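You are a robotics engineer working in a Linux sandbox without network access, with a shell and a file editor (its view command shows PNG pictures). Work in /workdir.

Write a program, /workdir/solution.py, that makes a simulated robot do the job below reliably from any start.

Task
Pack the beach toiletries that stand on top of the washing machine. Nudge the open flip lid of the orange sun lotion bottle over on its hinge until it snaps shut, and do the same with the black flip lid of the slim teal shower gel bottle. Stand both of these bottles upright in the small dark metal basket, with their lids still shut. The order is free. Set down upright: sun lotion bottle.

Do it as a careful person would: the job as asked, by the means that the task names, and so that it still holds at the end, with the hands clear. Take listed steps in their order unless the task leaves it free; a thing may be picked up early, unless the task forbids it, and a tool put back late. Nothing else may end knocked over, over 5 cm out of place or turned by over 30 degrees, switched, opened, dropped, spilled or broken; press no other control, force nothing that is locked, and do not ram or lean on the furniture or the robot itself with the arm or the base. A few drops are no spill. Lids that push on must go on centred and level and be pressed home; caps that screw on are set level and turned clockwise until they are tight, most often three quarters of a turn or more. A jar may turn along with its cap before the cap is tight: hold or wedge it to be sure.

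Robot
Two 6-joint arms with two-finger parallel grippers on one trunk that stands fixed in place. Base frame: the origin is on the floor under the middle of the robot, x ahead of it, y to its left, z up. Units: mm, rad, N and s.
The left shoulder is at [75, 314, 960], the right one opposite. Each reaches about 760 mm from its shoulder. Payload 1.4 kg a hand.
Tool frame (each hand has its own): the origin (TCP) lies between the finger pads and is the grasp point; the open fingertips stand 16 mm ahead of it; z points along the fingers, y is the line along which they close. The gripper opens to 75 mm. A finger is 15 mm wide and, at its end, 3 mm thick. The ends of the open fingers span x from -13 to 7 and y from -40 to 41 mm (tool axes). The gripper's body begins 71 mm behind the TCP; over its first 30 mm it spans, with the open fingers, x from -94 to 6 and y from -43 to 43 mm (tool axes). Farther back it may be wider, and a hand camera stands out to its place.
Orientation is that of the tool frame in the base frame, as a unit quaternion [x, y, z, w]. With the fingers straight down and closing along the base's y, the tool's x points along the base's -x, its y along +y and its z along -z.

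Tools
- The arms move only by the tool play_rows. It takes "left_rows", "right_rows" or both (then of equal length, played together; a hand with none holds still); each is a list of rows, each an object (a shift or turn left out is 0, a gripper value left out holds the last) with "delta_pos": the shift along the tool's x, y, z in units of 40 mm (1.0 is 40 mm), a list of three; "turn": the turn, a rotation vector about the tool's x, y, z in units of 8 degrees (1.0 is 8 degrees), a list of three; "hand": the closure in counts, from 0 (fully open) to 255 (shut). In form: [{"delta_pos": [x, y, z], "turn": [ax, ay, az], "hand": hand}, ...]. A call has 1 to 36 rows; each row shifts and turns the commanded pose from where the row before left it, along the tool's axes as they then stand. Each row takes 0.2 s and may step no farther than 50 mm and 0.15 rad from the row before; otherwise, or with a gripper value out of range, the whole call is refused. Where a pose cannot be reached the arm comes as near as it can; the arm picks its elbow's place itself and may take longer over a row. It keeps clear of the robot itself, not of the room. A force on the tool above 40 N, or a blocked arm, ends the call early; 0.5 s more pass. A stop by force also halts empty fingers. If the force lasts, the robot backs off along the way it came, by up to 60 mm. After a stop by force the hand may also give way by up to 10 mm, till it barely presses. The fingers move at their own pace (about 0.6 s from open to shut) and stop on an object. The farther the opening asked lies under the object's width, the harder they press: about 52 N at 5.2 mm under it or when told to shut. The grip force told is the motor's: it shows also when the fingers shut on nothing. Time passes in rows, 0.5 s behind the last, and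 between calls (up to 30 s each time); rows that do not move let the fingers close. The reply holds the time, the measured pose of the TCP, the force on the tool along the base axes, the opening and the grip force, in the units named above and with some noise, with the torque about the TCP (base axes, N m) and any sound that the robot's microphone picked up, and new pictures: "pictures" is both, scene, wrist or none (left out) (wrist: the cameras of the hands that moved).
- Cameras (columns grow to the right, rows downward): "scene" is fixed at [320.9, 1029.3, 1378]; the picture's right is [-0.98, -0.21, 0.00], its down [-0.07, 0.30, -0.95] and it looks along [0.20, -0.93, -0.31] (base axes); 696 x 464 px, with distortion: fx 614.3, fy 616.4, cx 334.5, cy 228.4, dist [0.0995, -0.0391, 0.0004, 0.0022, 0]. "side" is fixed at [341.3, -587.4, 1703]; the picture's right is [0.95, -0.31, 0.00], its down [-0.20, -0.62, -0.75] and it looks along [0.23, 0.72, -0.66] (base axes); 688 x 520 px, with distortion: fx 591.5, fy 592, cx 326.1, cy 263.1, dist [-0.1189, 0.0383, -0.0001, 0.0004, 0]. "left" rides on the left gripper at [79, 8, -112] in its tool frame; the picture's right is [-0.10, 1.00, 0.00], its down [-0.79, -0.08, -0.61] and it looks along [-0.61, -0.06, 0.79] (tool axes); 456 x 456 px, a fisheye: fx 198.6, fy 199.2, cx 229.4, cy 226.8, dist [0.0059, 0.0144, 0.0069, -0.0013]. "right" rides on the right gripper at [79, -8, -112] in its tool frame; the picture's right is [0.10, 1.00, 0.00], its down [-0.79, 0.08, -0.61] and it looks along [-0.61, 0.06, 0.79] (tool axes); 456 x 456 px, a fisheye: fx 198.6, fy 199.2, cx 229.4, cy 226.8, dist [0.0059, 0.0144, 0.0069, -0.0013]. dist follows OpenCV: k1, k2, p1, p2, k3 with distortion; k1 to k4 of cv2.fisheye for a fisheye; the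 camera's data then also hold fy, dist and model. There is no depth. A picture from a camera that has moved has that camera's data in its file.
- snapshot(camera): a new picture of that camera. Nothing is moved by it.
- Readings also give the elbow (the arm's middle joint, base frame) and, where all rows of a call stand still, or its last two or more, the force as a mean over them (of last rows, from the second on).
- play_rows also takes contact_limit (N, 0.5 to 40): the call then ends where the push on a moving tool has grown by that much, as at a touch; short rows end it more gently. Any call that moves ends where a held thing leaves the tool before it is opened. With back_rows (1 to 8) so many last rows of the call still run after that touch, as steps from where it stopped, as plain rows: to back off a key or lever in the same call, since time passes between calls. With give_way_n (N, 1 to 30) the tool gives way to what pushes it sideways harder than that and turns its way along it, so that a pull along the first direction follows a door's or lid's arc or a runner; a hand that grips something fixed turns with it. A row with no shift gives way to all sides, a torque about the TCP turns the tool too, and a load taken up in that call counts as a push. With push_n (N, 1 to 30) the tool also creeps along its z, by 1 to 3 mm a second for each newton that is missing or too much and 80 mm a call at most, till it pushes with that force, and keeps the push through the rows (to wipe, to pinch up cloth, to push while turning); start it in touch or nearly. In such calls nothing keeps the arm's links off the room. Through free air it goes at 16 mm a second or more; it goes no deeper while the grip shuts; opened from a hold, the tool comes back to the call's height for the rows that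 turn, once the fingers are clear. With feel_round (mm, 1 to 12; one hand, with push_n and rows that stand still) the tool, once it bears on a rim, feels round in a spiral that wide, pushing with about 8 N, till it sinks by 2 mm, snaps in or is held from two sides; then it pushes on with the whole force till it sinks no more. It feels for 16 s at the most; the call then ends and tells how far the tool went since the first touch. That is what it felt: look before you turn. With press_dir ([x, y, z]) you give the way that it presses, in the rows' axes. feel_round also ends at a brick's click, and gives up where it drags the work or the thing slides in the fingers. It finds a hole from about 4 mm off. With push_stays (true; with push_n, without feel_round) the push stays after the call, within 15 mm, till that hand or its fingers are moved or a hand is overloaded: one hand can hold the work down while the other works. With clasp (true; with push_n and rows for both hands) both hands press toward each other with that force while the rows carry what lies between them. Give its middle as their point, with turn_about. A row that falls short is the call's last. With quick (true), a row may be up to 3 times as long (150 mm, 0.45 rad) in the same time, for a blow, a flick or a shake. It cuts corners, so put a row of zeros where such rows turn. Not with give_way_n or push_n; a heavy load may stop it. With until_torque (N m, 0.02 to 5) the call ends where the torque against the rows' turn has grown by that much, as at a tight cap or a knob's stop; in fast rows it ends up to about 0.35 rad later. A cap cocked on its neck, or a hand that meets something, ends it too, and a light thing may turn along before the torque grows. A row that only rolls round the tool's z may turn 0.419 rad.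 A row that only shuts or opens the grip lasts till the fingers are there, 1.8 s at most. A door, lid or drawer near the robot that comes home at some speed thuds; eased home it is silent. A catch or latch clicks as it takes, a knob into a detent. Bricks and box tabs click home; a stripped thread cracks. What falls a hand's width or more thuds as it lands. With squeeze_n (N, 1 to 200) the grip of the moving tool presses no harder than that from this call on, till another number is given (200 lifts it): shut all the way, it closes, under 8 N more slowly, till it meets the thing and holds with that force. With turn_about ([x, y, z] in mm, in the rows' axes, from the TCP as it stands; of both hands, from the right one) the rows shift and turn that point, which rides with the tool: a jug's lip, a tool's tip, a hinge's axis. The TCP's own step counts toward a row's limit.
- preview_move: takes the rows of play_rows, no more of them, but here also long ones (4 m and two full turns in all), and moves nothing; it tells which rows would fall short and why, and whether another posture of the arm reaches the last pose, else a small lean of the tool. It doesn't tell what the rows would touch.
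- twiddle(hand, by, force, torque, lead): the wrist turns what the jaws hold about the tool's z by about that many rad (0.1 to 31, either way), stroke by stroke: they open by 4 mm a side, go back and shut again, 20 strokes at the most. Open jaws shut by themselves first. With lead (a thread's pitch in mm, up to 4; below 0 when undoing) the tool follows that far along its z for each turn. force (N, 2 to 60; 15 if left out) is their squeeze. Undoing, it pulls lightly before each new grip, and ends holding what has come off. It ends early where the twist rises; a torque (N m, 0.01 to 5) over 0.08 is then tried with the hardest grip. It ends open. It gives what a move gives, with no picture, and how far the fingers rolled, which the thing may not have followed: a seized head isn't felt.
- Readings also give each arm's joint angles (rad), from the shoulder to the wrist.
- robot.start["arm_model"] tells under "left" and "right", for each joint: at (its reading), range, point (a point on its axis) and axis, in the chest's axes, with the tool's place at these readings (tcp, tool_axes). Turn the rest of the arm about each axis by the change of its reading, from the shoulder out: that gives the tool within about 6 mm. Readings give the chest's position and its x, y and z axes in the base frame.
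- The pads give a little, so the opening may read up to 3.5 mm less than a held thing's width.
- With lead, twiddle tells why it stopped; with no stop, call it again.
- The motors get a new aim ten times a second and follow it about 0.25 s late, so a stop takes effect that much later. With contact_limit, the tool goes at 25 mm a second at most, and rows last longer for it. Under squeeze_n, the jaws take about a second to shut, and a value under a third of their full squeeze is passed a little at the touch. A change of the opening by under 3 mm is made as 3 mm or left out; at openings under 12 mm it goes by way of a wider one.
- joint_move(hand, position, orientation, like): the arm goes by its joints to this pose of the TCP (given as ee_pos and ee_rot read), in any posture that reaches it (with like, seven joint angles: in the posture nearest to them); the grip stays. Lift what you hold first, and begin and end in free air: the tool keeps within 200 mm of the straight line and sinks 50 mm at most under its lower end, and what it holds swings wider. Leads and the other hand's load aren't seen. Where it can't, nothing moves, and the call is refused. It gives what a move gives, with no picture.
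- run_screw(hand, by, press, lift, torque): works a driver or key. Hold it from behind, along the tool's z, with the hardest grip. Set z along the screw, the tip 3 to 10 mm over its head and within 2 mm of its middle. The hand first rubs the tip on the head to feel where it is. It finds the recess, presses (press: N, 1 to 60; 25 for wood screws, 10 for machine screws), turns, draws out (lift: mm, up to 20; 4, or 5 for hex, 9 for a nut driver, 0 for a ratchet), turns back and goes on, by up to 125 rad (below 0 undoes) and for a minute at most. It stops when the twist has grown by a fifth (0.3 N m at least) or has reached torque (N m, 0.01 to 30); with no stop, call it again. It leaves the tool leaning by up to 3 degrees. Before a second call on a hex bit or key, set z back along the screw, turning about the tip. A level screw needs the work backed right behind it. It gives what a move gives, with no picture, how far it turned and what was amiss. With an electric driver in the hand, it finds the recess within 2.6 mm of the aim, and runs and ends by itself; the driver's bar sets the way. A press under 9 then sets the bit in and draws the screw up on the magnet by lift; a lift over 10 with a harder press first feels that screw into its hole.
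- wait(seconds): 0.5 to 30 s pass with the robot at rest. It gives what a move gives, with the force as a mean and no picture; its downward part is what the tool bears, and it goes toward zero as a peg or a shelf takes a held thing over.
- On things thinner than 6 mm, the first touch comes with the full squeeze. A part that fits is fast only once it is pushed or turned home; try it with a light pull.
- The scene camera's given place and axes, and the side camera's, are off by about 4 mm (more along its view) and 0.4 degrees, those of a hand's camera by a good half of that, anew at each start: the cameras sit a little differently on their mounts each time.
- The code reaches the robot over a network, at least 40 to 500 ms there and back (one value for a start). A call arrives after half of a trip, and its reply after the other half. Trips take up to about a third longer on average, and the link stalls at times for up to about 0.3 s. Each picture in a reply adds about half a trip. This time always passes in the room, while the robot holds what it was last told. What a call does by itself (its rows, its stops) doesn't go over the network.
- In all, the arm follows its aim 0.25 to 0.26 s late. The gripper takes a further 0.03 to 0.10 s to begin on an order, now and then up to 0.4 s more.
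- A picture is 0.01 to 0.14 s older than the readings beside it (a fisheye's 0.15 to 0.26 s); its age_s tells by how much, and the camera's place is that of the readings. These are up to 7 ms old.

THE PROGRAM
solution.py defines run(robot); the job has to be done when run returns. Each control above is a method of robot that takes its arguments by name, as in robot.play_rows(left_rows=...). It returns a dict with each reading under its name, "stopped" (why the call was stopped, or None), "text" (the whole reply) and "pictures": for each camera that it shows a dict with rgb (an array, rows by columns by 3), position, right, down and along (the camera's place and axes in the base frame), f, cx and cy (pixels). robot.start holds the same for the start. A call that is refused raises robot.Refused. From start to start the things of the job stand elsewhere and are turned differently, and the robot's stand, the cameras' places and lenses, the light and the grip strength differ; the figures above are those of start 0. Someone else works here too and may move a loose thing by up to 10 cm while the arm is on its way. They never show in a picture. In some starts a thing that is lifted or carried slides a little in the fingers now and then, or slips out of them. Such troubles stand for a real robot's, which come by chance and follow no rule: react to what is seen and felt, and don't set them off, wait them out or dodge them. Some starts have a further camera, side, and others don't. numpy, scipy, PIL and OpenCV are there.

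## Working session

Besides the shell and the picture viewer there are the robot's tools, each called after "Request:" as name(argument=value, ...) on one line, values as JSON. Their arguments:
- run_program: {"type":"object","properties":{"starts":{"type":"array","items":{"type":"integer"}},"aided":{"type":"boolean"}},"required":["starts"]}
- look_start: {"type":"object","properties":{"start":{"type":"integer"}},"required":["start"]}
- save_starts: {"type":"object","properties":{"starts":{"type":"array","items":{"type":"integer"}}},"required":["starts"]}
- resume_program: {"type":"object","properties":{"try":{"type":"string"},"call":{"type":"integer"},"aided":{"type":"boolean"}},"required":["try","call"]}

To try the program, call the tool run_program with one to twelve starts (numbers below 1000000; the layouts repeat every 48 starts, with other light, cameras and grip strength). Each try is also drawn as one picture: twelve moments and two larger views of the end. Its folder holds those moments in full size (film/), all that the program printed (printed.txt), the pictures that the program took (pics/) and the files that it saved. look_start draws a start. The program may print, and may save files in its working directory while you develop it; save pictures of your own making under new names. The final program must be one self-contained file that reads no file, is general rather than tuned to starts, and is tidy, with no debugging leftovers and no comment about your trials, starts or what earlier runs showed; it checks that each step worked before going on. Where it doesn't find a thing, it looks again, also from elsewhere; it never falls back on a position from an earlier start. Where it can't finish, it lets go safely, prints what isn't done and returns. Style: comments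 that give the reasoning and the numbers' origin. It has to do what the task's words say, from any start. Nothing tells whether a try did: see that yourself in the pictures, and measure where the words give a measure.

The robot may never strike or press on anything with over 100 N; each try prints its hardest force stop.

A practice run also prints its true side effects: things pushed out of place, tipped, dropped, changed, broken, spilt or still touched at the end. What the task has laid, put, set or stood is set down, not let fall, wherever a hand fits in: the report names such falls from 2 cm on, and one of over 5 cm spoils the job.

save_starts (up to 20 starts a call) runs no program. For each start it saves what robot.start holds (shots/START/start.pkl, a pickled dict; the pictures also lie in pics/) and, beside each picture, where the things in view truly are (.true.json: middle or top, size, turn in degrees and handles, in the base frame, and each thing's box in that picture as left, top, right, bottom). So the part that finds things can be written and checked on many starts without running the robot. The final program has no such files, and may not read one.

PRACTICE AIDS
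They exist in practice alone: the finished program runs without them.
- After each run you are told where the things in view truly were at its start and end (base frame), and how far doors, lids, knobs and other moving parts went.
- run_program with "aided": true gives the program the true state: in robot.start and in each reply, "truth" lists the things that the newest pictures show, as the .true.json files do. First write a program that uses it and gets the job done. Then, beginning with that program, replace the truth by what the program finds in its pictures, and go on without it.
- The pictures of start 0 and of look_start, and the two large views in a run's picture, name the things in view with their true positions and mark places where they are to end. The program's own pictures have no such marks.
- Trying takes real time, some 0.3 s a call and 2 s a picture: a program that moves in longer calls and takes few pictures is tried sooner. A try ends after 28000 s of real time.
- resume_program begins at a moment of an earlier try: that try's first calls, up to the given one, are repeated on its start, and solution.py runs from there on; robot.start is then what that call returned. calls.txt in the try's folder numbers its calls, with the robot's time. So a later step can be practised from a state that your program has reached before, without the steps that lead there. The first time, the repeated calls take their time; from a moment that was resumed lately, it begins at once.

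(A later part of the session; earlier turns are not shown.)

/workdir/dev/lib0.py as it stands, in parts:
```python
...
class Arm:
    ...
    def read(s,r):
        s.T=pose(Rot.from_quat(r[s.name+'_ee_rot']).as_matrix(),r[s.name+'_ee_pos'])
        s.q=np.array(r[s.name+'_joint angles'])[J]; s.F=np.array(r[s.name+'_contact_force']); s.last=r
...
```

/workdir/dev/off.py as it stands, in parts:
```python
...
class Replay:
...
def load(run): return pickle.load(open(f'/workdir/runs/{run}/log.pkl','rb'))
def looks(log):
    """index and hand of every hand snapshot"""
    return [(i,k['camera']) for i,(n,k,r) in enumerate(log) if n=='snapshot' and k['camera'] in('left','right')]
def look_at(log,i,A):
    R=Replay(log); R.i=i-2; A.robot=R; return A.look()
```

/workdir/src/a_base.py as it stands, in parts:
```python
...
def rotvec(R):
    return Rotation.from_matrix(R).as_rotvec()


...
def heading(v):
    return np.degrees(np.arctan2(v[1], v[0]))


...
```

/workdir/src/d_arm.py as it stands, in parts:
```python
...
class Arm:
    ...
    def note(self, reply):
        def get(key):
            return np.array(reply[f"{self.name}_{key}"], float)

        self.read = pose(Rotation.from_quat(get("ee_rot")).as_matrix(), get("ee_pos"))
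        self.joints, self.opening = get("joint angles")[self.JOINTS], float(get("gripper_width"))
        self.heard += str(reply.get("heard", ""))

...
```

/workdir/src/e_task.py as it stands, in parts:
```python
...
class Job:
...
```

```bash
cd /workdir; cat src/e_task.py
```

```text
# ------------------------------------------------------------------ the job

# Where the hands look from: x, y (to the hand's own side), z, yaw (inward) and pitch.
LOOKOUTS = [(400, 260, 1135, 20, 35), (430, 160, 1190, 5, 48), (420, 400, 1150, 38, 38)]
ROOMY = 20.0   # mm of clearance that count as plenty: about twice the error of a survey
CARRY = 50.0   # a carried bottle's foot clears the basket's rim by 15 mm
GRIP = 123.0   # just under both bottles' shoulders; the fingers then pass over the basket's handle
HALF_TURN = pose(spin(180), [0, 0, 0])


def back(goals, by):
    """Tool poses drawn back along their fingers."""
    return shifted(goals, -by * goals[..., :3, 2])


def worth(margin):
    """What a margin adds to a plan's merit: the last bit of room matters little, the first much."""
    return -2 * (1 - margin) ** 2


def upright(T):
    return pose(spin(heading(T[:3, 0])), T[:3, 3])


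class Job:
    def __init__(self, robot):
        self.robot = robot
        self.arms = [Arm(robot, "left"), Arm(robot, "right")]
        self.bottles, self.basket, self.neighbours = toiletries(), Basket(), detergents()

    # -------------------------------------------------------------- looking

    def survey(self):
        """Finds everything from both hands and the fixed cameras, from other places if need be."""
        for x, y, z, yaw, pitch in LOOKOUTS:
            for arm in self.arms:
                self.travel(arm, pose(aim(-yaw * arm.side, pitch), [x, y * arm.side, z]))
            views = [arm.look() for arm in self.arms]
            views += [View(self.robot.snapshot(camera=name)["pictures"][name])
                      for name in ("scene", "side") if name in self.robot.start["pictures"]]
            play = [8 if view.fisheye else 4 for view in views]
            for bottle in self.neighbours:
                foot, score = bottle.guess(views)
                bottle.T = None
                if score > 0.6:
                    bottle.T = fit(bottle, pose(np.eye(3), foot), views, [25, 25, 3, 0.3, 0.3, 0.3], play)[0]
            if self.find_basket(views, play) and all([self.find_bottle(b, views, play) for b in self.bottles]):
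                return
        raise Setback("not everything is in sight")

    def find_basket(self, views, play):
        basket = self.basket
        guesses = basket.guesses(views)
        guesses = guesses[:3] + [guesses[0] @ pose(spin(90), [0, 0, 0])]
        T, own, shares = max((fit(basket, G, views, [15, 15, 3, 0.3, 0.3, 20], play) for G in guesses),
                             key=lambda result: result[2].sum())
        turn = max((np.eye(4), HALF_TURN),
                   key=lambda turn: sum(basket.handle_match(v, P @ turn) for v, P in zip(views[:2], own)))
        self.log("basket", basket, T @ turn, shares, views, [P @ turn for P in own])
        if shares[:2].max() < 0.4:
            return False
        basket.T = upright(T @ turn)
        basket.seen = {arm: P @ turn for arm, P in zip(self.arms, own)}
        return True

    def find_bottle(self, bottle, views, play):
        foot, _ = bottle.guess(views)
        T, own, shares = max((fit(bottle, pose(spin(yaw), foot), views, [15, 15, 3, 0.3, 0.3, 40], play)
                              for yaw in (0, 45, 90, 135)), key=lambda result: result[2].sum())
        turn = max((np.eye(4), HALF_TURN),
                   key=lambda turn: sum(bottle.lid_match(v, P @ turn, 80) for v, P in zip(views, own)))
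        self.log("survey", bottle, T @ turn, shares, views, [P @ turn for P in own])
        if shares[:2].max() < 0.35:
            return False
        bottle.T = upright(T @ turn)
        bottle.packed = (np.abs(place(np.linalg.inv(self.basket.T), T[:3, 3])[:2]) < self.basket.HALF).all()
        return True

    def observe(self, arm, thing, doubt):
        """Measures a standing thing anew from the hand that is to work there."""
        view = arm.look()
        T, _, shares = fit(thing, thing.T, [view], [doubt, doubt, doubt, 0.3, 0.3, 3], 0.1)
        self.log("observe" if thing is not self.basket else "basket", thing, T, shares, [view], [T])
        if shares[0] < 0.25:
            raise Setback(f"the {thing.name} is not where it was")
        thing.T = upright(T)
        return view

    # -------------------------------------------------------------- planning

    def obstacles(self, but=None):
        things = [t for t in (self.basket, *self.bottles, *self.neighbours) if t is not but and t.T is not None]
        return np.vstack([np.zeros((1, 3))] + [place(thing.T, thing.skin) for thing in things])

    def margins(self, arm, goals, parts, but=None):
        """For each row of poses up to 1: the least room to spare, in reach and clearance."""
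        flat = goals.reshape(-1, 4, 4)
        margins = np.minimum(arm.ease(flat), gaps(flat, parts, self.obstacles(but)) / ROOMY)
        return margins.reshape(goals.shape[:-2]).min(-1)

    def headings(self, arm, point, step):
        """Up to 60 degrees off straight; right of the basket never from the right, where the laundry stands."""
        beside_laundry = point[1] < self.basket.T[1, 3] - 80
        return arm.radial(point) + np.arange(-60, 11 if beside_laundry else 61, step)

    @staticmethod
    def route(arm, start, goal, parts, points, detours):
        """The way to a goal, straight or by one more pose, that keeps best clear; and its least clearance."""
        def rate(routes):
            ways = [line([start, *route], 18) for route in routes]
            every, ends = np.vstack(ways), np.cumsum([len(way) for way in ways])[:-1]
            room = np.where(arm.ease(every) < 0.1, -100, gaps(every, parts, points))
            return [((np.maximum(0, 1.3 * ROOMY - part) ** 2).sum() + 3 * len(part), part.min(), route)
                    for part, route in zip(np.split(room, ends), routes)]

        rated = rate([[goal]])
        if rated[0][1] < 1.3 * ROOMY:
            vias = [shifted(via, by) for via in between(start, goal, [0, 0.5, 1]) for by in detours]
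            vias += [pose(turned[:3, :3], [a[0, 3], b[1, 3], goal[2, 3]])
                     for a, b in ((start, goal), (goal, start)) for turned in (start, goal)]
            rated += rate([[via, goal] for via in vias])
        return min(rated, key=lambda item: item[0])[1:]

    def travel(self, arm, goal):
        if distance(arm.tool, goal) > 30:
            detours = box((0, -50, -110), (0, -70, 70), (0, 70, 130))
            room, route = self.route(arm, arm.tool, goal, hand_parts(arm.opening), self.obstacles(), detours)
            self.log("travel", room, len(route))
            arm.move(*route)

    # -------------------------------------------------------------- shutting a lid

    @staticmethod
    def over_lid(bottle, yaw, pad, y, z, slope):
        """The tool's pose with the pad at (0, y, z) from the cap's top, sloping up toward the lid's lip."""
        R = rot(-bottle.T[:3, 0] * np.radians(slope)) @ aim(yaw, 3)
        return pose(R, place(bottle.T, [0, y, bottle.height + z]) - R @ pad)

    @staticmethod
    def standoff(arm, bottle, yaw):
        """Well short of the bottle, with all of it in view. A pitched hand turns less far aside."""
        yaw = 0.6 * yaw + 0.4 * arm.radial(bottle.T[:3, 3])
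        return pose(aim(yaw, 20), bottle.T[:3, 3] + spin(yaw) @ [-110, 0, bottle.height + 50])

    def plan_press(self, arm, bottle):
        """Margin, lever, heading and spot under the fingers that give the weak wrist a short lever."""
        options = []
        for pad, cost in ((np.array([7.0, 0, -28]), 0), (np.array([7.0, 0, -14]), 0.25)):
            yaws = self.headings(arm, bottle.T[:3, 3], 5)
            goals = np.array([[self.standoff(arm, bottle, yaw)]
                              + [self.over_lid(bottle, yaw, pad, *spot)
                                 for spot in ((18, 55, 6), (18, 35, 6), (-12, 8, -3))] for yaw in yaws])
            margins = self.margins(arm, goals, hand_parts(0), bottle)
            levers = np.abs(arm.levers(arm.solve(arm.as_read(goals[:, -1]))[0], pad)[:, 3:]).max(1)
            options += [(2 * worth(margin) - lever / 200 - cost, margin, lever, yaw, pad)
                        for margin, lever, yaw in zip(margins, levers, yaws)]
        return max(options, key=lambda option: option[0])[1:]

    def shut_lid(self, arm, bottle):
        """Folds the lid down with the flat underside of the shut fingers, then presses it home."""
        margin, lever, yaw, pad = self.plan_press(arm, bottle)
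        self.log("press plan", margin, lever, yaw - arm.radial(bottle.T[:3, 3]), pad[2])
        if margin < 0.4 or (bottle.presses and lever > 135):
            bottle.presses = 0
            return self.shift(arm, bottle, self.nearer)
        arm.grip(0)
        self.travel(arm, self.standoff(arm, bottle, yaw))
        self.observe(arm, bottle, 12)
        hover = self.over_lid(bottle, yaw, pad, 18, 55, 6)
        arm.move(hover, pace=15)
        arm.settle(hover, 3)
        self.observe(arm, bottle, 8)
        arm.settle(self.over_lid(bottle, yaw, pad, 18, 40, 6))
        arm.heard = ""
        try:
            # Down and toward the lip at 45 degrees, which turns the lid without pushing the bottle over.
            for share in np.linspace(0, 1, 8)[1:]:
                arm.nudge(self.over_lid(bottle, yaw, pad, 18 - 30 * share, 40 - 29 * share, 6 - 9 * share))
            bottle.presses += 1
            self.press(arm, pad)
        finally:
            bottle.shut = "click" in arm.heard
            arm.nudge(shifted(arm.tool, 45 * UP), pace=9)
            arm.move(self.standoff(arm, bottle, yaw), pace=15)
        if not bottle.shut:
            raise Setback(f"the lid of the {bottle.name} did not click")

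    def press(self, arm, pad):
        """Presses straight down, harder and harder, until the lid clicks.

        The joints are springs, so a force is a lead of each joint's aim. A wrist lead over 0.25 rad
        that lasts counts as a blocked arm; the firmer presses are therefore short ones, up to 0.52 rad.
        """
        touch, unloaded = arm.read.copy(), arm.command.copy()
        aims = arm.solve(unloaded[None])[0]
        try:
            for force in (2, 2, 2, 1, 6, 11, 16, 21, 26, 32, 40):
                miss = arm.miss(touch[None], arm.read[None])[0]
                self.log("press", force, miss, aims[0] - arm.joints)
                if "click" in arm.heard:
                    break
                if np.linalg.norm(miss[:3]) > 14:
                    raise Setback("the fingers slid off the lid")
                miss[2] = 0
                aims = aims + 0.4 * np.linalg.solve(arm.forward(arm.joints[None])[1][0], miss)
                lead = force * arm.levers(arm.joints[None], pad) / arm.STIFFNESS
                if force <= 2:
                    aims = aims + lead
                    arm.drive(arm.forward(aims)[0], 10)
                else:
                    lead *= min(1, (0.52 - np.abs(aims - arm.joints).max()) / np.abs(lead).max())
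                    arm.follow(arm.forward(aims + np.c_[[0.5, 1, 1, 1, 1, 0.5, 0, 0]] * lead)[0], quick=True)
        except Setback:
            if "click" not in arm.heard:   # the jolt of the snap may itself stop the arm
                raise
        finally:
            arm.drive([unloaded], 12)

    # -------------------------------------------------------------- moving a bottle

    def in_basket(self, arm, bottle):
        """Spots on the basket's floor and their merits: each bottle keeps to the side it comes from."""
        basket = self.basket
        spots = place(basket.T, box(np.arange(-50, 51, 10), np.arange(-72, 73, 6), [basket.FLOOR]))
        others = [other.T[1, 3] for other in self.bottles if other.packed and other is not bottle]
        aside = arm.side * (spots[:, 1] - (others[0] if others else basket.T[1, 3]))
        return spots, np.minimum(aside, 55) / 90 + np.minimum(aside - 25, 0) / 20

    def nearer(self, arm, bottle):
        """Spots on the worktop and their merits, the nearer the better.

        The worktop is known to be there as far forward as anything stands on it.
        """
        front = min(place(self.basket.T, self.basket.tray)[:, 0].min() + 70, *(b.T[0, 3] for b in self.bottles))
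        x, y, z = bottle.T[:3, 3]
        spots = box(np.arange(front, x + 1, 15), y - arm.side * np.arange(0, 61, 15), [z])
        spots = spots[(np.abs(place(np.linalg.inv(self.basket.T), spots)[:, :2]) > self.basket.HALF + 45).any(1)]
        return spots, -np.linalg.norm(spots - arm.pivots[1], axis=1) / 100

    def plan_place(self, arm, bottle, hold, opening, where):
        """The best margin and standing pose for a bottle that is held at pose `hold`."""
        spots, merits = where(arm, bottle)
        if not len(spots):
            return -1, None
        yaws = self.headings(arm, spots.mean(0), 10)
        turns = np.array([spin(yaw - heading(hold[2, :2])) for yaw in yaws])
        stands = pose(turns[:, None], spots).reshape(-1, 4, 4)
        merits = (merits - np.abs(yaws - arm.radial(spots.mean(0)))[:, None] / 400).ravel()
        room = np.minimum(gaps(stands, [bottle.hull], self.obstacles(bottle)) / (0.8 * ROOMY), 1.5)
        short_list = np.argsort(-merits - worth(np.minimum(room, 1)))[:900]
        stands, merits, room = stands[short_list], merits[short_list], room[short_list]
        goals = stands @ np.linalg.inv(hold)
        ways = np.stack([goals, back(goals, 35), back(goals, 70), shifted(goals, CARRY * UP)], 1)
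        margins = np.minimum(self.margins(arm, ways, hand_parts(opening), bottle), room)
        best = np.argmax(worth(margins) + 0.1 * room + merits)
        return margins[best], stands[best]

    @staticmethod
    def grasp_pose(bottle, yaw, pitch):
        """The bottle's axis lies 6 mm behind the TCP, so that the fingertips reach round an oval."""
        return pose(aim(yaw, pitch), bottle.T[:3, 3] + spin(yaw) @ [6, 0, GRIP])

    def plan_grasp(self, arm, bottle, where):
        """Margin, heading and pitch that take a bottle most nearly by its flat sides, and where it then goes."""
        options = []
        yaws = self.headings(arm, bottle.T[:3, 3], 5)
        askew = np.abs((yaws - heading(bottle.T[:3, 0]) + 90) % 180 - 90)
        for pitch, cost in ((20, 0), (8, 0.1)):
            goals = np.array([self.grasp_pose(bottle, yaw, pitch) for yaw in yaws])
            ways = np.stack([goals, back(goals, 60), back(goals, 120), shifted(goals, CARRY * UP)], 1)
            margins = self.margins(arm, ways, hand_parts(75), bottle)
            best = np.argmax(worth(margins) - askew / 150)
            hold = np.linalg.inv(goals[best]) @ bottle.T
            later, stand = self.plan_place(arm, bottle, hold, 60, where)
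            margin = min(margins[best], later)
            options.append((worth(margin) - askew[best] / 150 - cost, margin, yaws[best], pitch, askew[best], stand))
        return max(options, key=lambda option: option[0])[1:]

    def measure_hold(self, arm, bottle, hold, yaw_doubt=5):
        """Where the bottle is in the hand now."""
        view = arm.look()
        T, _, shares = fit(bottle, arm.tool @ hold, [view], [6, 6, 10, 2, 2, yaw_doubt], 0.1)
        self.log("hold", bottle, T, shares, [view], [T])
        if arm.opening < 15 or shares[0] < 0.25:
            raise Setback(f"the {bottle.name} is not in the hand")
        return np.linalg.inv(arm.tool) @ T

    def inspect_basket(self, arm):
        """The readings' errors change with posture, so the hand measures the basket from close by."""
        middle = self.basket.T[:3, 3]
        yaw = arm.radial(middle)
        self.travel(arm, pose(aim(yaw, 35), middle + spin(yaw) @ [-130, 0, 215]))
        before = self.basket.T
        self.observe(arm, self.basket, 14)
        for bottle in self.bottles:
            if bottle.packed:
                bottle.T = shifted(bottle.T, (self.basket.T - before)[:3, 3])

    def take(self, arm, bottle, yaw, pitch):
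        """Grips a standing bottle and lifts it; returns its pose in the hand."""
        arm.grip(75)
        self.travel(arm, back(self.grasp_pose(bottle, yaw, pitch), 120))
        self.observe(arm, bottle, 12)
        for short in (65, 0):
            goal = back(self.grasp_pose(bottle, yaw, pitch), short)
            arm.nudge(between(arm.tool, goal, 0.5), pace=8)
            arm.nudge(goal, pace=8)
            arm.settle(goal, 2)
            self.observe(arm, bottle, 6)
            arm.settle(back(self.grasp_pose(bottle, yaw, pitch), short), 2)
        arm.grip(0, squeeze_n=30)
        self.log("gripped", arm.opening)
        hold = self.measure_hold(arm, bottle, np.linalg.inv(arm.tool) @ bottle.T, 25)
        goal = upright(arm.tool @ hold) @ np.linalg.inv(hold)
        for height in (10, 25, CARRY):
            arm.nudge(shifted(goal, height * UP))
        arm.settle(shifted(goal, CARRY * UP), 3)
        return self.measure_hold(arm, bottle, hold)

    def set_down(self, arm, bottle, hold, stand):
        """Lowers a bottle until the hand no longer follows, lets go and draws back."""
        goal = stand @ np.linalg.inv(hold)
        arm.settle(shifted(goal, (CARRY - 4) * UP), 2)
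        for height in (34, 22, 12):
            arm.nudge(shifted(goal, height * UP))
        still = 0
        for _ in range(14):
            z = arm.read[2, 3]
            arm.nudge(pose(goal[:3, :3], [*goal[:2, 3], z - 5]), pace=3)
            still = still + 1 if z - arm.read[2, 3] < 1.5 else 0
            self.log("lower", arm.read[2, 3] - goal[2, 3], bottle)
            if still == 3:
                break
        bottle.T = upright(arm.tool @ hold)
        self.release(arm)

    def release(self, arm):
        arm.grip(min(75, arm.opening + 28), squeeze_n=200)
        goal = arm.tool
        for short in (20, 45, 75):
            arm.nudge(back(goal, short), pace=8)

    def shift(self, arm, bottle, where):
        """Takes a bottle and stands it on one of the spots that `where` offers."""
        if where == self.in_basket:
            self.inspect_basket(arm)
        margin, yaw, pitch, askew, _ = self.plan_grasp(arm, bottle, where)
        self.log("grasp plan", margin, yaw - arm.radial(bottle.T[:3, 3]), pitch, askew)
        if margin < 0.2:
            raise Setback(f"there is no room to move the {bottle.name}")
        hold = self.take(arm, bottle, yaw, pitch)
        margin, stand = self.plan_place(arm, bottle, hold, min(75, arm.opening + 28), where)
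        self.log("place plan", margin, stand @ np.linalg.inv(hold))
        goal = shifted(stand, (CARRY - 4) * UP) @ np.linalg.inv(hold)
        parts = hand_parts(arm.opening) + [place(hold, bottle.hull)]
        points = self.obstacles(bottle)
        points = points[points[:, 2] > stand[2, 3] + CARRY - 10]
        room, route = self.route(arm, arm.tool, goal, parts, points, box((0, -35, 35), (0, -60, 60), [0]))
        if room < 12:
            room, route = self.route(arm, arm.tool, goal, parts, points, box((0, -35, 35), (0, -60, 60), (0, 75)))
        self.log("carry plan", room, *[g[:3, 3] for g in route])
        for step in line([arm.tool, *route], 60):
            arm.nudge(step, pace=15)
        hold = self.measure_hold(arm, bottle, hold)
        self.set_down(arm, bottle, hold, stand)

    # -------------------------------------------------------------- the whole

    def work(self):
        for arm in self.arms:
            x, y, _ = arm.read[:3, 3]
            arm.move(pose(arm.tool[:3, :3], [min(x, 330), y / 2 + 150 * arm.side, 980]))
        setbacks = 0
        while setbacks < 3:
            try:
                self.survey()
                pairs = list(zip(self.arms, self.bottles))
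                for_lid = [pair for pair in pairs if not pair[1].shut]
                for_basket = [pair for pair in pairs if not pair[1].packed]
                if self.basket.T[1, 1] > 0:   # the side with the narrow compartment is filled first
                    for_basket.reverse()
                if for_lid:
                    self.shut_lid(*for_lid[0])
                elif for_basket:
                    self.shift(*for_basket[0], self.in_basket)
                else:
                    return print("done")
            except Setback as setback:
                print(len(self.robot.log), setback)
                setbacks += 1
                if "in the hand" in str(setback) or "leav" in str(setback):
                    self.robot.snapshot(camera="scene")
                    return
```

```bash
cd /workdir; cat dev/off.py dev/t10.py dev/mont.py dev/lay.py; ls runs | tail -30; du -sh runs; df -h . | tail -1
```

```text
import pickle,sys,numpy as np,cv2
src=''.join(open('/workdir/src/'+f).read() for f in ['a_base.py','b_vision.py','c_things.py','d_arm.py','e_task.py'])
exec(src)
class Replay:
    def __init__(s,log): s.log=log; s.start=log[0][2]; s.i=0
    def __getattr__(s,n):
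        def g(**k):
            s.i+=1
            while s.log[s.i][0]!=n: s.i+=1
            return s.log[s.i][2]
        return g
def truth_of(log,upto=None):
    T={}
    for n,k,r in log[:upto]:
        for t in r.get('truth',[]) or []: T[t['name']]=t
    return T
def survey_views(s):
    log=pickle.load(open(f'/workdir/runs/006_start{s}/log.pkl','rb')); R=Replay(log)
    arms=[Arm(R,n) for n in('left','right')]
    views=[A.look() for A in arms]
    for c in('scene','side'): views.append(View(R.snapshot(camera=c)['pictures'][c]))
    return arms,views,truth_of(log)
def tile(ims,n):
    ims=list(ims)
    while len(ims)%n: ims.append(ims[0]*0)
    return np.vstack([np.hstack(ims[i:i+n]) for i in range(0,len(ims),n)])
def crop(v,P,half,size=240,marks=()):
    P=np.array(P,float); u=v.project(P); s=half*v.f[0]/np.linalg.norm(P-v.pos); k=size/2/s
    sg=-1 if v.fisheye else 1
    M=np.array([[sg*k,0,size/2-sg*k*u[0]],[0,sg*k,size/2-sg*k*u[1]]])
    im=cv2.warpAffine(np.ascontiguousarray(v.rgb[:,:,::-1]),M,(size,size),flags=cv2.INTER_CUBIC)
    for pts,col in marks:
        for q in v.project(pts)@M[:,:2].T+M[:,2]:
            x,y=int(round(q[0])),int(round(q[1]))
            if 0<=x<size and 0<=y<size: im[y,x]=col
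    return im
STARTS=[0,1,2,3,6,8,10,13,18,20,21,30]
def load(run): return pickle.load(open(f'/workdir/runs/{run}/log.pkl','rb'))
def looks(log):
    """index and hand of every hand snapshot"""
    return [(i,k['camera']) for i,(n,k,r) in enumerate(log) if n=='snapshot' and k['camera'] in('left','right')]
def look_at(log,i,A):
    R=Replay(log); R.i=i-2; A.robot=R; return A.look()
from off import *
from lay import layouts
import time
L=layouts()
log=pickle.load(open('/workdir/runs/009_start0/log.pkl','rb'))
for s in (range(36) if len(sys.argv)<2 else map(int,sys.argv[1:])):
    t0=time.time()
    J=Job(Replay(log)); T=L[s]; d=np.array(T['washing machine program dial']['pivot'][:2])
    J.basket.T=pose(spin(T['top basket']['yaw']),[*T['top basket']['top'][:2],850])
    for b,o in zip(J.neighbours,((287,165),(287,25))): b.T=pose(np.eye(3),[*(d+o),850])
    out=f'{s:2d}'
    for order in [-1 if J.basket.T[1,1]>0 else 1]:
      for b in J.bottles: b.T=pose(spin(T[b.name]['yaw']),[*T[b.name]['centre'][:2],850]); b.packed=False
      if 0:
        for A,b in zip(J.arms,J.bottles):
          m,lv,yaw,pad=J.plan_press(A,b); out+=' | m%.1f l%3.0f'%(m,lv)
      out+=' ||'
      for A,b in list(zip(J.arms,J.bottles))[::order]:
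        m,yaw,p,ask,st=J.plan_grasp(A,b,J.in_basket); g0=J.grasp_pose(b,yaw,p); hold=np.linalg.inv(g0)@b.T
        g=st@np.linalg.inv(hold)
        pts=J.obstacles(b); room,route=J.route(A,shifted(g0,CARRY*UP),shifted(g,(CARRY-4)*UP),hand_parts(36)+[place(hold,b.hull)],pts[pts[:,2]>894],box((0, -35, 35), (0, -60, 60), [0]))
        b.T=st; b.packed=True
        out+=' %s m%.1f p%2d a%2.0f %3.0f,%3.0f o%3.0f r%2.0f/%2.0f'%(b.name[:2],m,p,ask,*(b.T-J.basket.T)[:2,3],heading(g[:3,2])-A.radial(g[:3,3]),room,route[0][2,3]-route[-1][2,3])
    print(out,'%.0fs'%(time.time()-t0))
import sys,cv2,numpy as np,glob
d=sys.argv[1]; ids=[int(a) for a in sys.argv[2:]]
fs=[f'{d}/dbg{i:02d}.jpg' for i in ids] if ids else sorted(glob.glob(d+'/dbg*.jpg'))
ims=[]
for f in fs:
    im=cv2.imread(f); c=im[250:,170:742].copy(); c[:32,:400]=im[:32,:400]; ims.append(cv2.resize(c,None,fx=0.7,fy=0.7,interpolation=cv2.INTER_AREA))
n=min(4,len(ims))
while len(ims)%n: ims.append(ims[0]*0)
cv2.imwrite('/workdir/dev/m1.png',np.vstack([np.hstack(ims[i:i+n]) for i in range(0,len(ims),n)]))
import json,glob,pickle,numpy as np
def layouts():
    L={}
    for s in range(36):
        T={}
        for f in glob.glob(f'/workdir/shots/{s}/pics/*.true.json'):
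            for t in json.load(open(f))['things']: T[t['name']]=t
        L[s]=T
    return L
006_start30
006_start6
006_start8
007_start0
008_start0
009_start0
010_start0
011_start0
012_start3
013_start1
013_start14
013_start16
013_start27
013_start29
013_start5
014_start1
014_start16
015_start0
016_start0
017_start0
018_start3
019_start3
020_start1
020_start3
021_start0
021_start2
021_start3
021_start4
021_start5
021_start7
898M	runs
/dev/vda        252G  2.5G   79G   4% /
```

```bash
cd /workdir; ls runs/021_start3 runs/021_start3/film | head -80; cat runs/021_start3/printed.txt | cut -c1-200; grep -vE "^[0-9]+ (press [0-9]|survey)" runs/021_start3/detail.txt | sed 's/ lidm.*//' | cut -c1-150 | tail -42
```

```text
runs/021_start3:
calls.txt
dbg00.jpg
dbg01.jpg
dbg02.jpg
dbg03.jpg
dbg04.jpg
dbg05.jpg
dbg06.jpg
dbg07.jpg
dbg08.jpg
dbg09.jpg
dbg10.jpg
dbg11.jpg
dbg12.jpg
dbg13.jpg
dbg14.jpg
dbg15.jpg
detail.txt
film
film.png
log.pkl
pics
printed.txt
solution.py

runs/021_start3/film:
00_0s.png
01_25s.png
02_47s.png
03_65s.png
04_87s.png
05_109s.png
06_136s.png
07_168s.png
08_211s.png
09_247s.png
10_292s.png
11_341s.png
10 press plan 1.0 105.56 60.0 -28.0
   [call 35 t=64.2] {'heard': 'click', 'stopped in row 6 (left hand)': 'the arm was blocked (hand on something outside); the commanded pose is now the measured one'} stopped in row 6 (left hand): the 
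45 press plan 0.93 108.34 -60.0 -28.0
   [call 68 t=120.2] {'heard': 'click'} 
81 grasp plan 0.68 60.0 20 6.89
111 place plan 0.87 [635.0, 146.0, 1001.0] yaw -61
111 carry plan 16.13 [670.48, 146.44, 1046.51] [635.48, 146.44, 1046.51]
148 grasp plan 1.0 10.0 20 55.81
176 place plan 1.00 [569.0, 76.0, 975.0] yaw 36
176 carry plan 40.75 [569.24, 76.43, 1021.22]
done
49 observe sho [522.0, -118.0, 852.0] sh [0.75] err [5.0, -1.0, 2.0] yaw 1 lean 0.1 true tilt 0 foot 850.0 lid 80.0 dbg2
53 observe sho [518.0, -119.0, 852.0] sh [0.38] err [1.0, -2.0, 2.0] yaw 0 lean 0.1 true tilt 0 foot 850.0 lid 80.0 dbg3
71 travel 90.68 1
78 basket bas [594.0, 94.0, 844.0] sh [0.88, 0.7, 0.59, 0.7] err [7.0, -5.0] yaw -1
78 travel 108.76 1
81 basket bas [593.0, 97.0, 850.0] sh [0.61] err [6.0, -2.0] yaw -0
81 grasp plan 0.68 60.0 20 6.89
82 travel 55.45 1
85 observe sun [557.0, 295.0, 851.0] sh [0.53] err [-4.0, 1.0, 1.0] yaw 177 lean 0.1 true tilt 0 foot 850.0 lid -0.0 dbg4
93 observe sun [558.0, 295.0, 850.0] sh [0.68] err [-3.0, 1.0, 0.0] yaw 177 lean 0.1 true tilt 0 foot 850.0 lid -0.0 dbg5
97 observe sun [559.0, 295.0, 850.0] sh [0.61] err [-2.0, 1.0, -0.0] yaw 178 lean 0.1 true tilt 0 foot 850.0 lid -0.0 dbg6
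99 gripped 26.9
101 hold sun [563.0, 292.0, 850.0] sh [0.61] err [-2.0, 2.0, 0.0] yaw 179 lean 3.4 true tilt 3 foot 849.0 lid 0.0 dbg7
111 hold sun [567.0, 292.0, 877.0] sh [0.67] err [-2.0, 3.0, 8.0] yaw 176 lean 2.1 true tilt 4 foot 867.0 lid 0.0 dbg8
111 place plan 0.87 [635.0, 146.0, 1001.0] yaw -61
111 carry plan 16.13 [670.48, 146.44, 1046.51] [635.48, 146.44, 1046.51]
125 hold sun [622.0, 154.0, 890.0] sh [0.77] err [1.0, 5.0, 15.0] yaw 175 lean 6.0 true tilt 5 foot 873.0 lid 0.0 dbg9
131 lower 15.0 foot 853.0 tilt 5
132 lower 14.9 foot 853.0 tilt 5
133 lower 14.8 foot 853.0 tilt 5
134 lower 14.6 foot 853.0 tilt 5
138 travel 46.37 1
145 basket bas [598.0, 82.0, 844.0] sh [0.82, 0.55, 0.64, 0.77] err [6.0, -6.0] yaw -0
145 travel 46.68 1
148 basket bas [598.0, 93.0, 849.0] sh [0.56] err [6.0, 5.0] yaw -0
148 grasp plan 1.0 10.0 20 55.81
149 travel 33.24 2
152 observe sho [523.0, -114.0, 850.0] sh [0.57] err [6.0, 3.0, 0.0] yaw -180 lean 0.1 true tilt 0 foot 850.0 lid -0.0 dbg10
156 observe sho [522.0, -112.0, 850.0] sh [0.61] err [5.0, 5.0, 0.0] yaw -180 lean 0.2 true tilt 0 foot 850.0 lid -0.0 dbg11
163 observe sho [520.0, -113.0, 851.0] sh [0.47] err [3.0, 4.0, 1.0] yaw -179 lean 0.1 true tilt 0 foot 850.0 lid -0.0 dbg12
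169 gripped 58.0
171 hold sho [522.0, -112.0, 850.0] sh [0.49] err [5.0, 2.0, 0.0] yaw -178 lean 0.6 true tilt 0 foot 850.0 lid -0.0 dbg13
176 hold sho [523.0, -114.0, 901.0] sh [0.43] err [5.0, 3.0, 2.0] yaw -179 lean 0.9 true tilt 1 foot 898.0 lid -0.0 dbg14
176 place plan 1.00 [569.0, 76.0, 975.0] yaw 36
176 carry plan 40.75 [569.24, 76.43, 1021.22]
182 hold sho [565.0, 72.0, 899.0] sh [0.5] err [2.0, 3.0, 5.0] yaw -179 lean 0.5 true tilt 0 foot 894.0 lid -0.0 dbg15
186 lower 7.9 foot 855.0 tilt 1
187 lower 6.8 foot 854.0 tilt 1
188 lower 6.4 foot 854.0 tilt 1
189 lower 6.0 foot 854.0 tilt 1
193 travel 44.04 1
200 basket bas [598.0, 82.0, 844.0] sh [0.77, 0.68, 0.62, 0.73] err [6.0, -6.0] yaw -0
```

View /workdir/start0/pics/000_side.png

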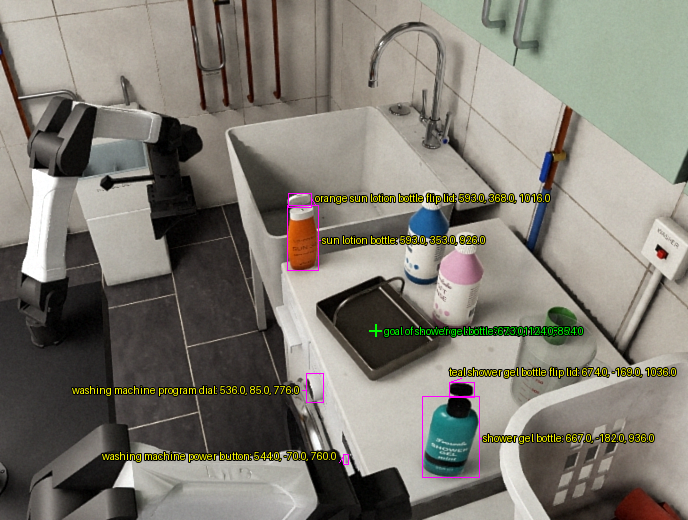

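```bash
cd /workdir; python3 dev/mont.py runs/021_start3 6 7 8 9; cat > dev/t13.py <<'E'
from off import *
run,a,b=sys.argv[1],int(sys.argv[2]),int(sys.argv[3]); h=sys.argv[4]
log=load(run)
for i in range(a,b):
    n,k,r=log[i]
    if h+'_ee_pos' not in r: print(i,n); continue
    T={t['name']:t for t in r.get('truth',[]) or []}
    t=T.get('sun lotion bottle' if h=='left' else 'shower gel bottle')
    print(i,n,r['time'],r[h+'_ee_pos'],'w',r[h+'_gripper_width'],'F',r[h+'_grasp_force'],r[h+'_contact_force'],(t['centre'],t['tilt'],t['yaw']) if t else '')
E
python3 dev/t13.py 021_start3 97 136 left
```

```text
97 snapshot
98 play_rows 172.0 [560.5, 300.3, 972.6] w 74.8 F 0.0 [2.4, -2.7, -1.2] ([561.0, 294.0, 926.0], 0, 66.0)
99 play_rows 175.3 [561.7, 300.5, 973.1] w 26.9 F 25.7 [3.6, -2.4, 0.2] ([562.0, 293.0, 926.0], 3, 61.0)
100 wait 176.8 [561.7, 300.2, 973.1] w 26.6 F 31.4 [5.9, -2.3, 0.3] ([562.0, 293.0, 926.0], 3, 61.0)
101 snapshot
102 play_rows 179.3 [564.1, 296.6, 978.3] w 26.6 F 31.2 [-8.3, 5.6, -4.0] ([561.0, 292.0, 932.0], 2, 61.0)
103 play_rows 181.3 [568.8, 293.4, 992.4] w 26.6 F 30.3 [-0.7, 0.2, -2.7] ([566.0, 288.0, 944.0], 1, 62.0)
104 play_rows 183.6 [569.8, 293.8, 1027.2] w 27.4 F 26.5 [-6.7, 5.3, -4.5] ([570.0, 291.0, 949.0], 4, 61.0)
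105 play_rows 184.8 [569.5, 294.2, 1027.0] w 27.4 F 26.4 [4.3, -2.7, 0.2] ([570.0, 292.0, 949.0], 4, 62.0)
106 play_rows 186.1 [567.0, 295.6, 1017.2] w 27.4 F 26.5 [4.0, -1.7, 0.2] ([566.0, 293.0, 939.0], 3, 61.0)
107 play_rows 187.3 [566.7, 295.6, 1018.4] w 27.4 F 26.6 [-2.6, 2.8, -4.6] ([566.0, 293.0, 940.0], 3, 61.0)
108 play_rows 188.6 [567.3, 296.3, 1019.2] w 27.4 F 26.2 [-1.1, 0.6, -3.5] ([566.0, 293.0, 941.0], 3, 61.0)
109 play_rows 189.9 [568.0, 295.5, 1023.0] w 27.4 F 26.9 [0.4, 1.4, -4.3] ([568.0, 292.0, 945.0], 4, 62.0)
110 wait 191.4 [568.0, 295.5, 1023.2] w 27.4 F 26.9 [-0.3, 0.8, -3.8] ([568.0, 292.0, 945.0], 4, 62.0)
111 snapshot
112 play_rows 194.7 [576.6, 284.0, 1027.1] w 27.4 F 26.5 [8.4, -4.5, -0.1] ([575.0, 281.0, 947.0], 4, 51.0)
113 play_rows 196.8 [585.7, 266.0, 1024.9] w 27.4 F 27.0 [-0.9, 0.4, -2.5] ([582.0, 262.0, 945.0], 2, 40.0)
114 play_rows 198.6 [595.7, 254.1, 1026.5] w 27.4 F 26.4 [4.7, -1.3, -1.1] ([592.0, 249.0, 945.0], 3, 29.0)
115 play_rows 201.0 [604.6, 239.5, 1027.6] w 27.4 F 31.6 [1.1, -1.3, -3.7] ([600.0, 232.0, 945.0], 5, 18.0)
116 play_rows 202.9 [614.2, 227.2, 1031.5] w 27.4 F 31.4 [5.6, -2.0, -2.0] ([609.0, 220.0, 948.0], 5, 8.0)
117 play_rows 204.8 [619.2, 217.2, 1034.8] w 27.4 F 31.6 [-7.8, 1.2, -4.2] ([615.0, 212.0, 951.0], 5, -3.0)
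118 play_rows 206.9 [633.5, 193.4, 1045.9] w 27.4 F 31.4 [-4.9, 0.8, -3.0] ([631.0, 185.0, 962.0], 7, -15.0)
119 play_rows 208.8 [643.9, 183.6, 1045.6] w 27.4 F 31.7 [-6.3, 0.5, -3.6] ([641.0, 178.0, 962.0], 6, -25.0)
120 play_rows 210.7 [652.9, 171.0, 1041.0] w 27.4 F 31.5 [0.6, -0.2, -1.7] ([648.0, 166.0, 957.0], 5, -36.0)
121 play_rows 212.7 [661.6, 158.9, 1044.1] w 27.4 F 31.7 [-8.1, -0.6, -4.0] ([657.0, 155.0, 960.0], 5, -48.0)
122 play_rows 214.6 [673.6, 144.7, 1047.9] w 27.4 F 32.0 [-11.3, -1.4, -4.9] ([670.0, 142.0, 963.0], 4, -59.0)
123 play_rows 216.4 [635.5, 146.2, 1035.6] w 27.4 F 31.4 [15.6, 0.8, 1.1] ([630.0, 146.0, 950.0], 5, -59.0)
124 wait 217.9 [635.4, 146.7, 1035.6] w 27.4 F 31.5 [7.7, 0.4, 0.0] ([629.0, 146.0, 950.0], 5, -59.0)
125 snapshot
126 play_rows 220.7 [636.6, 146.8, 1043.4] w 27.4 F 31.4 [7.8, 0.1, -0.2] ([637.0, 145.0, 958.0], 4, -59.0)
127 play_rows 222.2 [635.4, 145.9, 1046.5] w 27.4 F 31.7 [11.3, 0.3, 1.4] ([637.0, 143.0, 961.0], 5, -59.0)
128 play_rows 223.6 [635.2, 144.9, 1035.7] w 27.4 F 31.5 [7.6, -0.2, -0.5] ([637.0, 143.0, 950.0], 5, -59.0)
129 play_rows 225.3 [635.0, 144.8, 1027.5] w 27.4 F 31.7 [5.0, -0.3, -0.6] ([638.0, 142.0, 943.0], 5, -59.0)
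130 play_rows 227.0 [634.4, 144.4, 1020.2] w 27.4 F 31.6 [-0.4, -0.4, -1.8] ([638.0, 141.0, 936.0], 6, -59.0)
131 play_rows 228.5 [635.4, 143.9, 1015.9] w 27.4 F 31.4 [-8.6, -0.6, -3.4] ([638.0, 141.0, 932.0], 5, -59.0)
132 play_rows 230.0 [635.8, 144.4, 1015.8] w 27.4 F 31.7 [-5.3, -0.7, -0.2] ([638.0, 141.0, 932.0], 5, -59.0)
133 play_rows 231.4 [636.9, 143.2, 1015.7] w 27.4 F 32.1 [2.9, 0.0, 1.9] ([640.0, 142.0, 932.0], 5, -59.0)
134 play_rows 232.8 [637.5, 144.5, 1015.5] w 27.4 F 31.3 [-1.1, -0.2, 1.1] ([640.0, 142.0, 932.0], 5, -59.0)
135 play_rows 234.3 [638.6, 144.2, 1017.1] w 55.2 F 0.0 [0.6, 0.3, 2.1] ([645.0, 137.0, 930.0], 2, -59.0)
```

View /workdir/dev/m1.png

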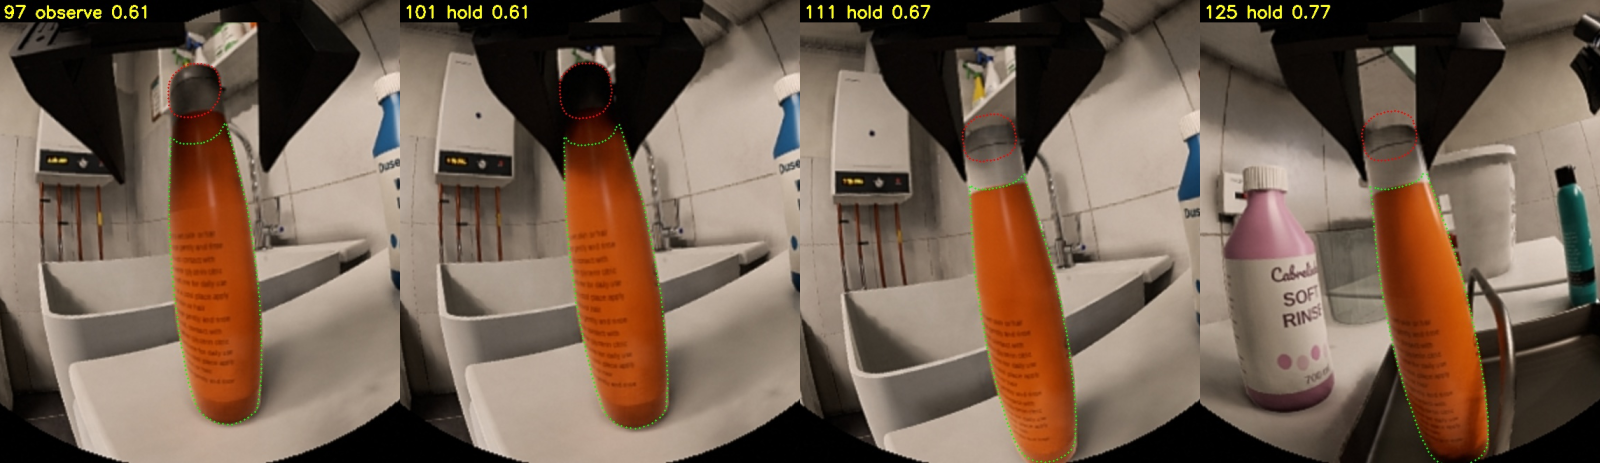

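```bash
cd /workdir; cat > dev/t14.py <<'E'
from off import *
log=load('021_start3'); J=Job(Replay(log)); A=J.arms[0]
print(A.limits.round(2).tolist(), A.pivots.round(0).tolist(), A.zero.round(2), A.zero_tool[:3,3].round(0))
for i,c in looks(log):
    if c=='left' and 80<i<135:
        v=look_at(log,i,A); print(i,'twist',np.degrees(rotvec(A.twist)).round(1), A.joints.round(2))
def ypr(R):
    z=R[:,2]; return round(heading(z),1), round(np.degrees(np.arcsin(-z[2])),1), round(np.degrees(np.arcsin(R[2,1])),1)
for i in range(99,136):
    if log[i][0]!='snapshot' and (i<112 or i>121): A.note(log[i][2]); print(i,[float(x) for x in ypr(A.read[:3,:3])],A.joints.round(3).tolist())
t=[t for t in log[130][2]['truth'] if t['name']=='sun lotion bottle'][0]; print(t)
E
python3 dev/t14.py
```

```text
[[-2.58, 3.02], [-1.54, 2.06], [0.38, 3.05], [-1.54, 1.54], [0.03, 3.11], [-2.06, 2.06]] [[60.0, 300.0, 919.0], [80.0, 300.0, 960.0], [117.0, 300.0, 1222.0], [350.0, 300.0, 1125.0], [389.0, 300.0, 1051.0], [350.0, 300.0, 1016.0]] [ 0.    0.14  2.07  0.93  1.58 -0.  ] [307. 301. 885.]
81 twist [-1.3  0.5 -0.8] [ 0.35  0.02  1.75  0.46  1.52 -0.03]
85 twist [ 0.3 -1.9 -0.8] [0.53 0.62 1.18 1.26 2.77 1.42]
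93 twist [-0.1 -1.7 -0.8] [0.4  0.56 1.3  0.98 2.74 1.24]
97 twist [-0.3 -1.2 -0.7] [0.27 0.55 1.45 0.56 2.68 0.93]
101 twist [-0.4 -1.1 -0.7] [0.27 0.55 1.46 0.53 2.68 0.91]
111 twist [-0.4 -1.3 -0.6] [0.28 0.6  1.18 0.82 2.71 0.91]
125 twist [ 0.2  1.5 -1.6] [ 0.06  0.73  1.01  0.44  0.64 -0.58]
99 [59.0, 21.5, 0.4] [0.269, 0.548, 1.461, 0.532, 2.683, 0.911]
100 [58.9, 21.4, 0.4] [0.269, 0.548, 1.461, 0.532, 2.683, 0.911]
102 [60.1, 22.4, 4.3] [0.276, 0.597, 1.344, 0.665, 2.683, 0.906]
103 [59.6, 21.2, 4.0] [0.283, 0.6, 1.297, 0.684, 2.698, 0.887]
104 [59.9, 20.9, 3.3] [0.283, 0.6, 1.161, 0.82, 2.707, 0.904]
105 [60.2, 20.6, 3.4] [0.283, 0.6, 1.164, 0.817, 2.712, 0.904]
106 [60.4, 20.9, 4.4] [0.283, 0.6, 1.201, 0.798, 2.712, 0.904]
107 [60.6, 20.9, 4.5] [0.283, 0.6, 1.194, 0.806, 2.712, 0.904]
108 [60.4, 20.9, 4.4] [0.281, 0.599, 1.194, 0.803, 2.71, 0.899]
109 [60.5, 20.8, 3.8] [0.281, 0.599, 1.178, 0.815, 2.712, 0.909]
110 [60.3, 20.8, 3.7] [0.281, 0.599, 1.178, 0.815, 2.712, 0.909]
122 [-61.3, 18.5, 4.8] [0.058, 0.972, 0.545, 0.62, 0.637, -0.56]
123 [-62.2, 19.8, 3.6] [0.059, 0.73, 1.007, 0.443, 0.635, -0.578]
124 [-62.1, 19.8, 3.6] [0.058, 0.726, 1.012, 0.442, 0.635, -0.578]
126 [-60.8, 17.2, 7.4] [0.058, 0.67, 1.124, 0.297, 0.637, -0.567]
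127 [-60.2, 16.0, 7.9] [0.058, 0.648, 1.169, 0.236, 0.635, -0.543]
128 [-60.1, 15.7, 8.0] [0.059, 0.648, 1.22, 0.18, 0.635, -0.538]
129 [-60.4, 15.4, 8.2] [0.059, 0.648, 1.255, 0.136, 0.63, -0.538]
130 [-60.5, 15.0, 8.6] [0.058, 0.649, 1.29, 0.093, 0.623, -0.538]
131 [-60.8, 15.5, 7.9] [0.059, 0.661, 1.276, 0.108, 0.623, -0.539]
132 [-60.8, 15.5, 7.9] [0.058, 0.663, 1.276, 0.106, 0.623, -0.539]
133 [-60.6, 15.3, 8.5] [0.061, 0.663, 1.279, 0.096, 0.627, -0.541]
134 [-60.6, 15.3, 8.6] [0.058, 0.663, 1.281, 0.091, 0.627, -0.541]
135 [-60.3, 14.8, 9.3] [0.059, 0.663, 1.281, 0.079, 0.627, -0.543]
{'name': 'sun lotion bottle', 'centre': [638.0, 141.0, 936.0], 'size': [66.0, 36.0, 152.0], 'yaw': -59.0, 'tilt': 6, 'foot_top_z': [857.0, 1015.0]}
```

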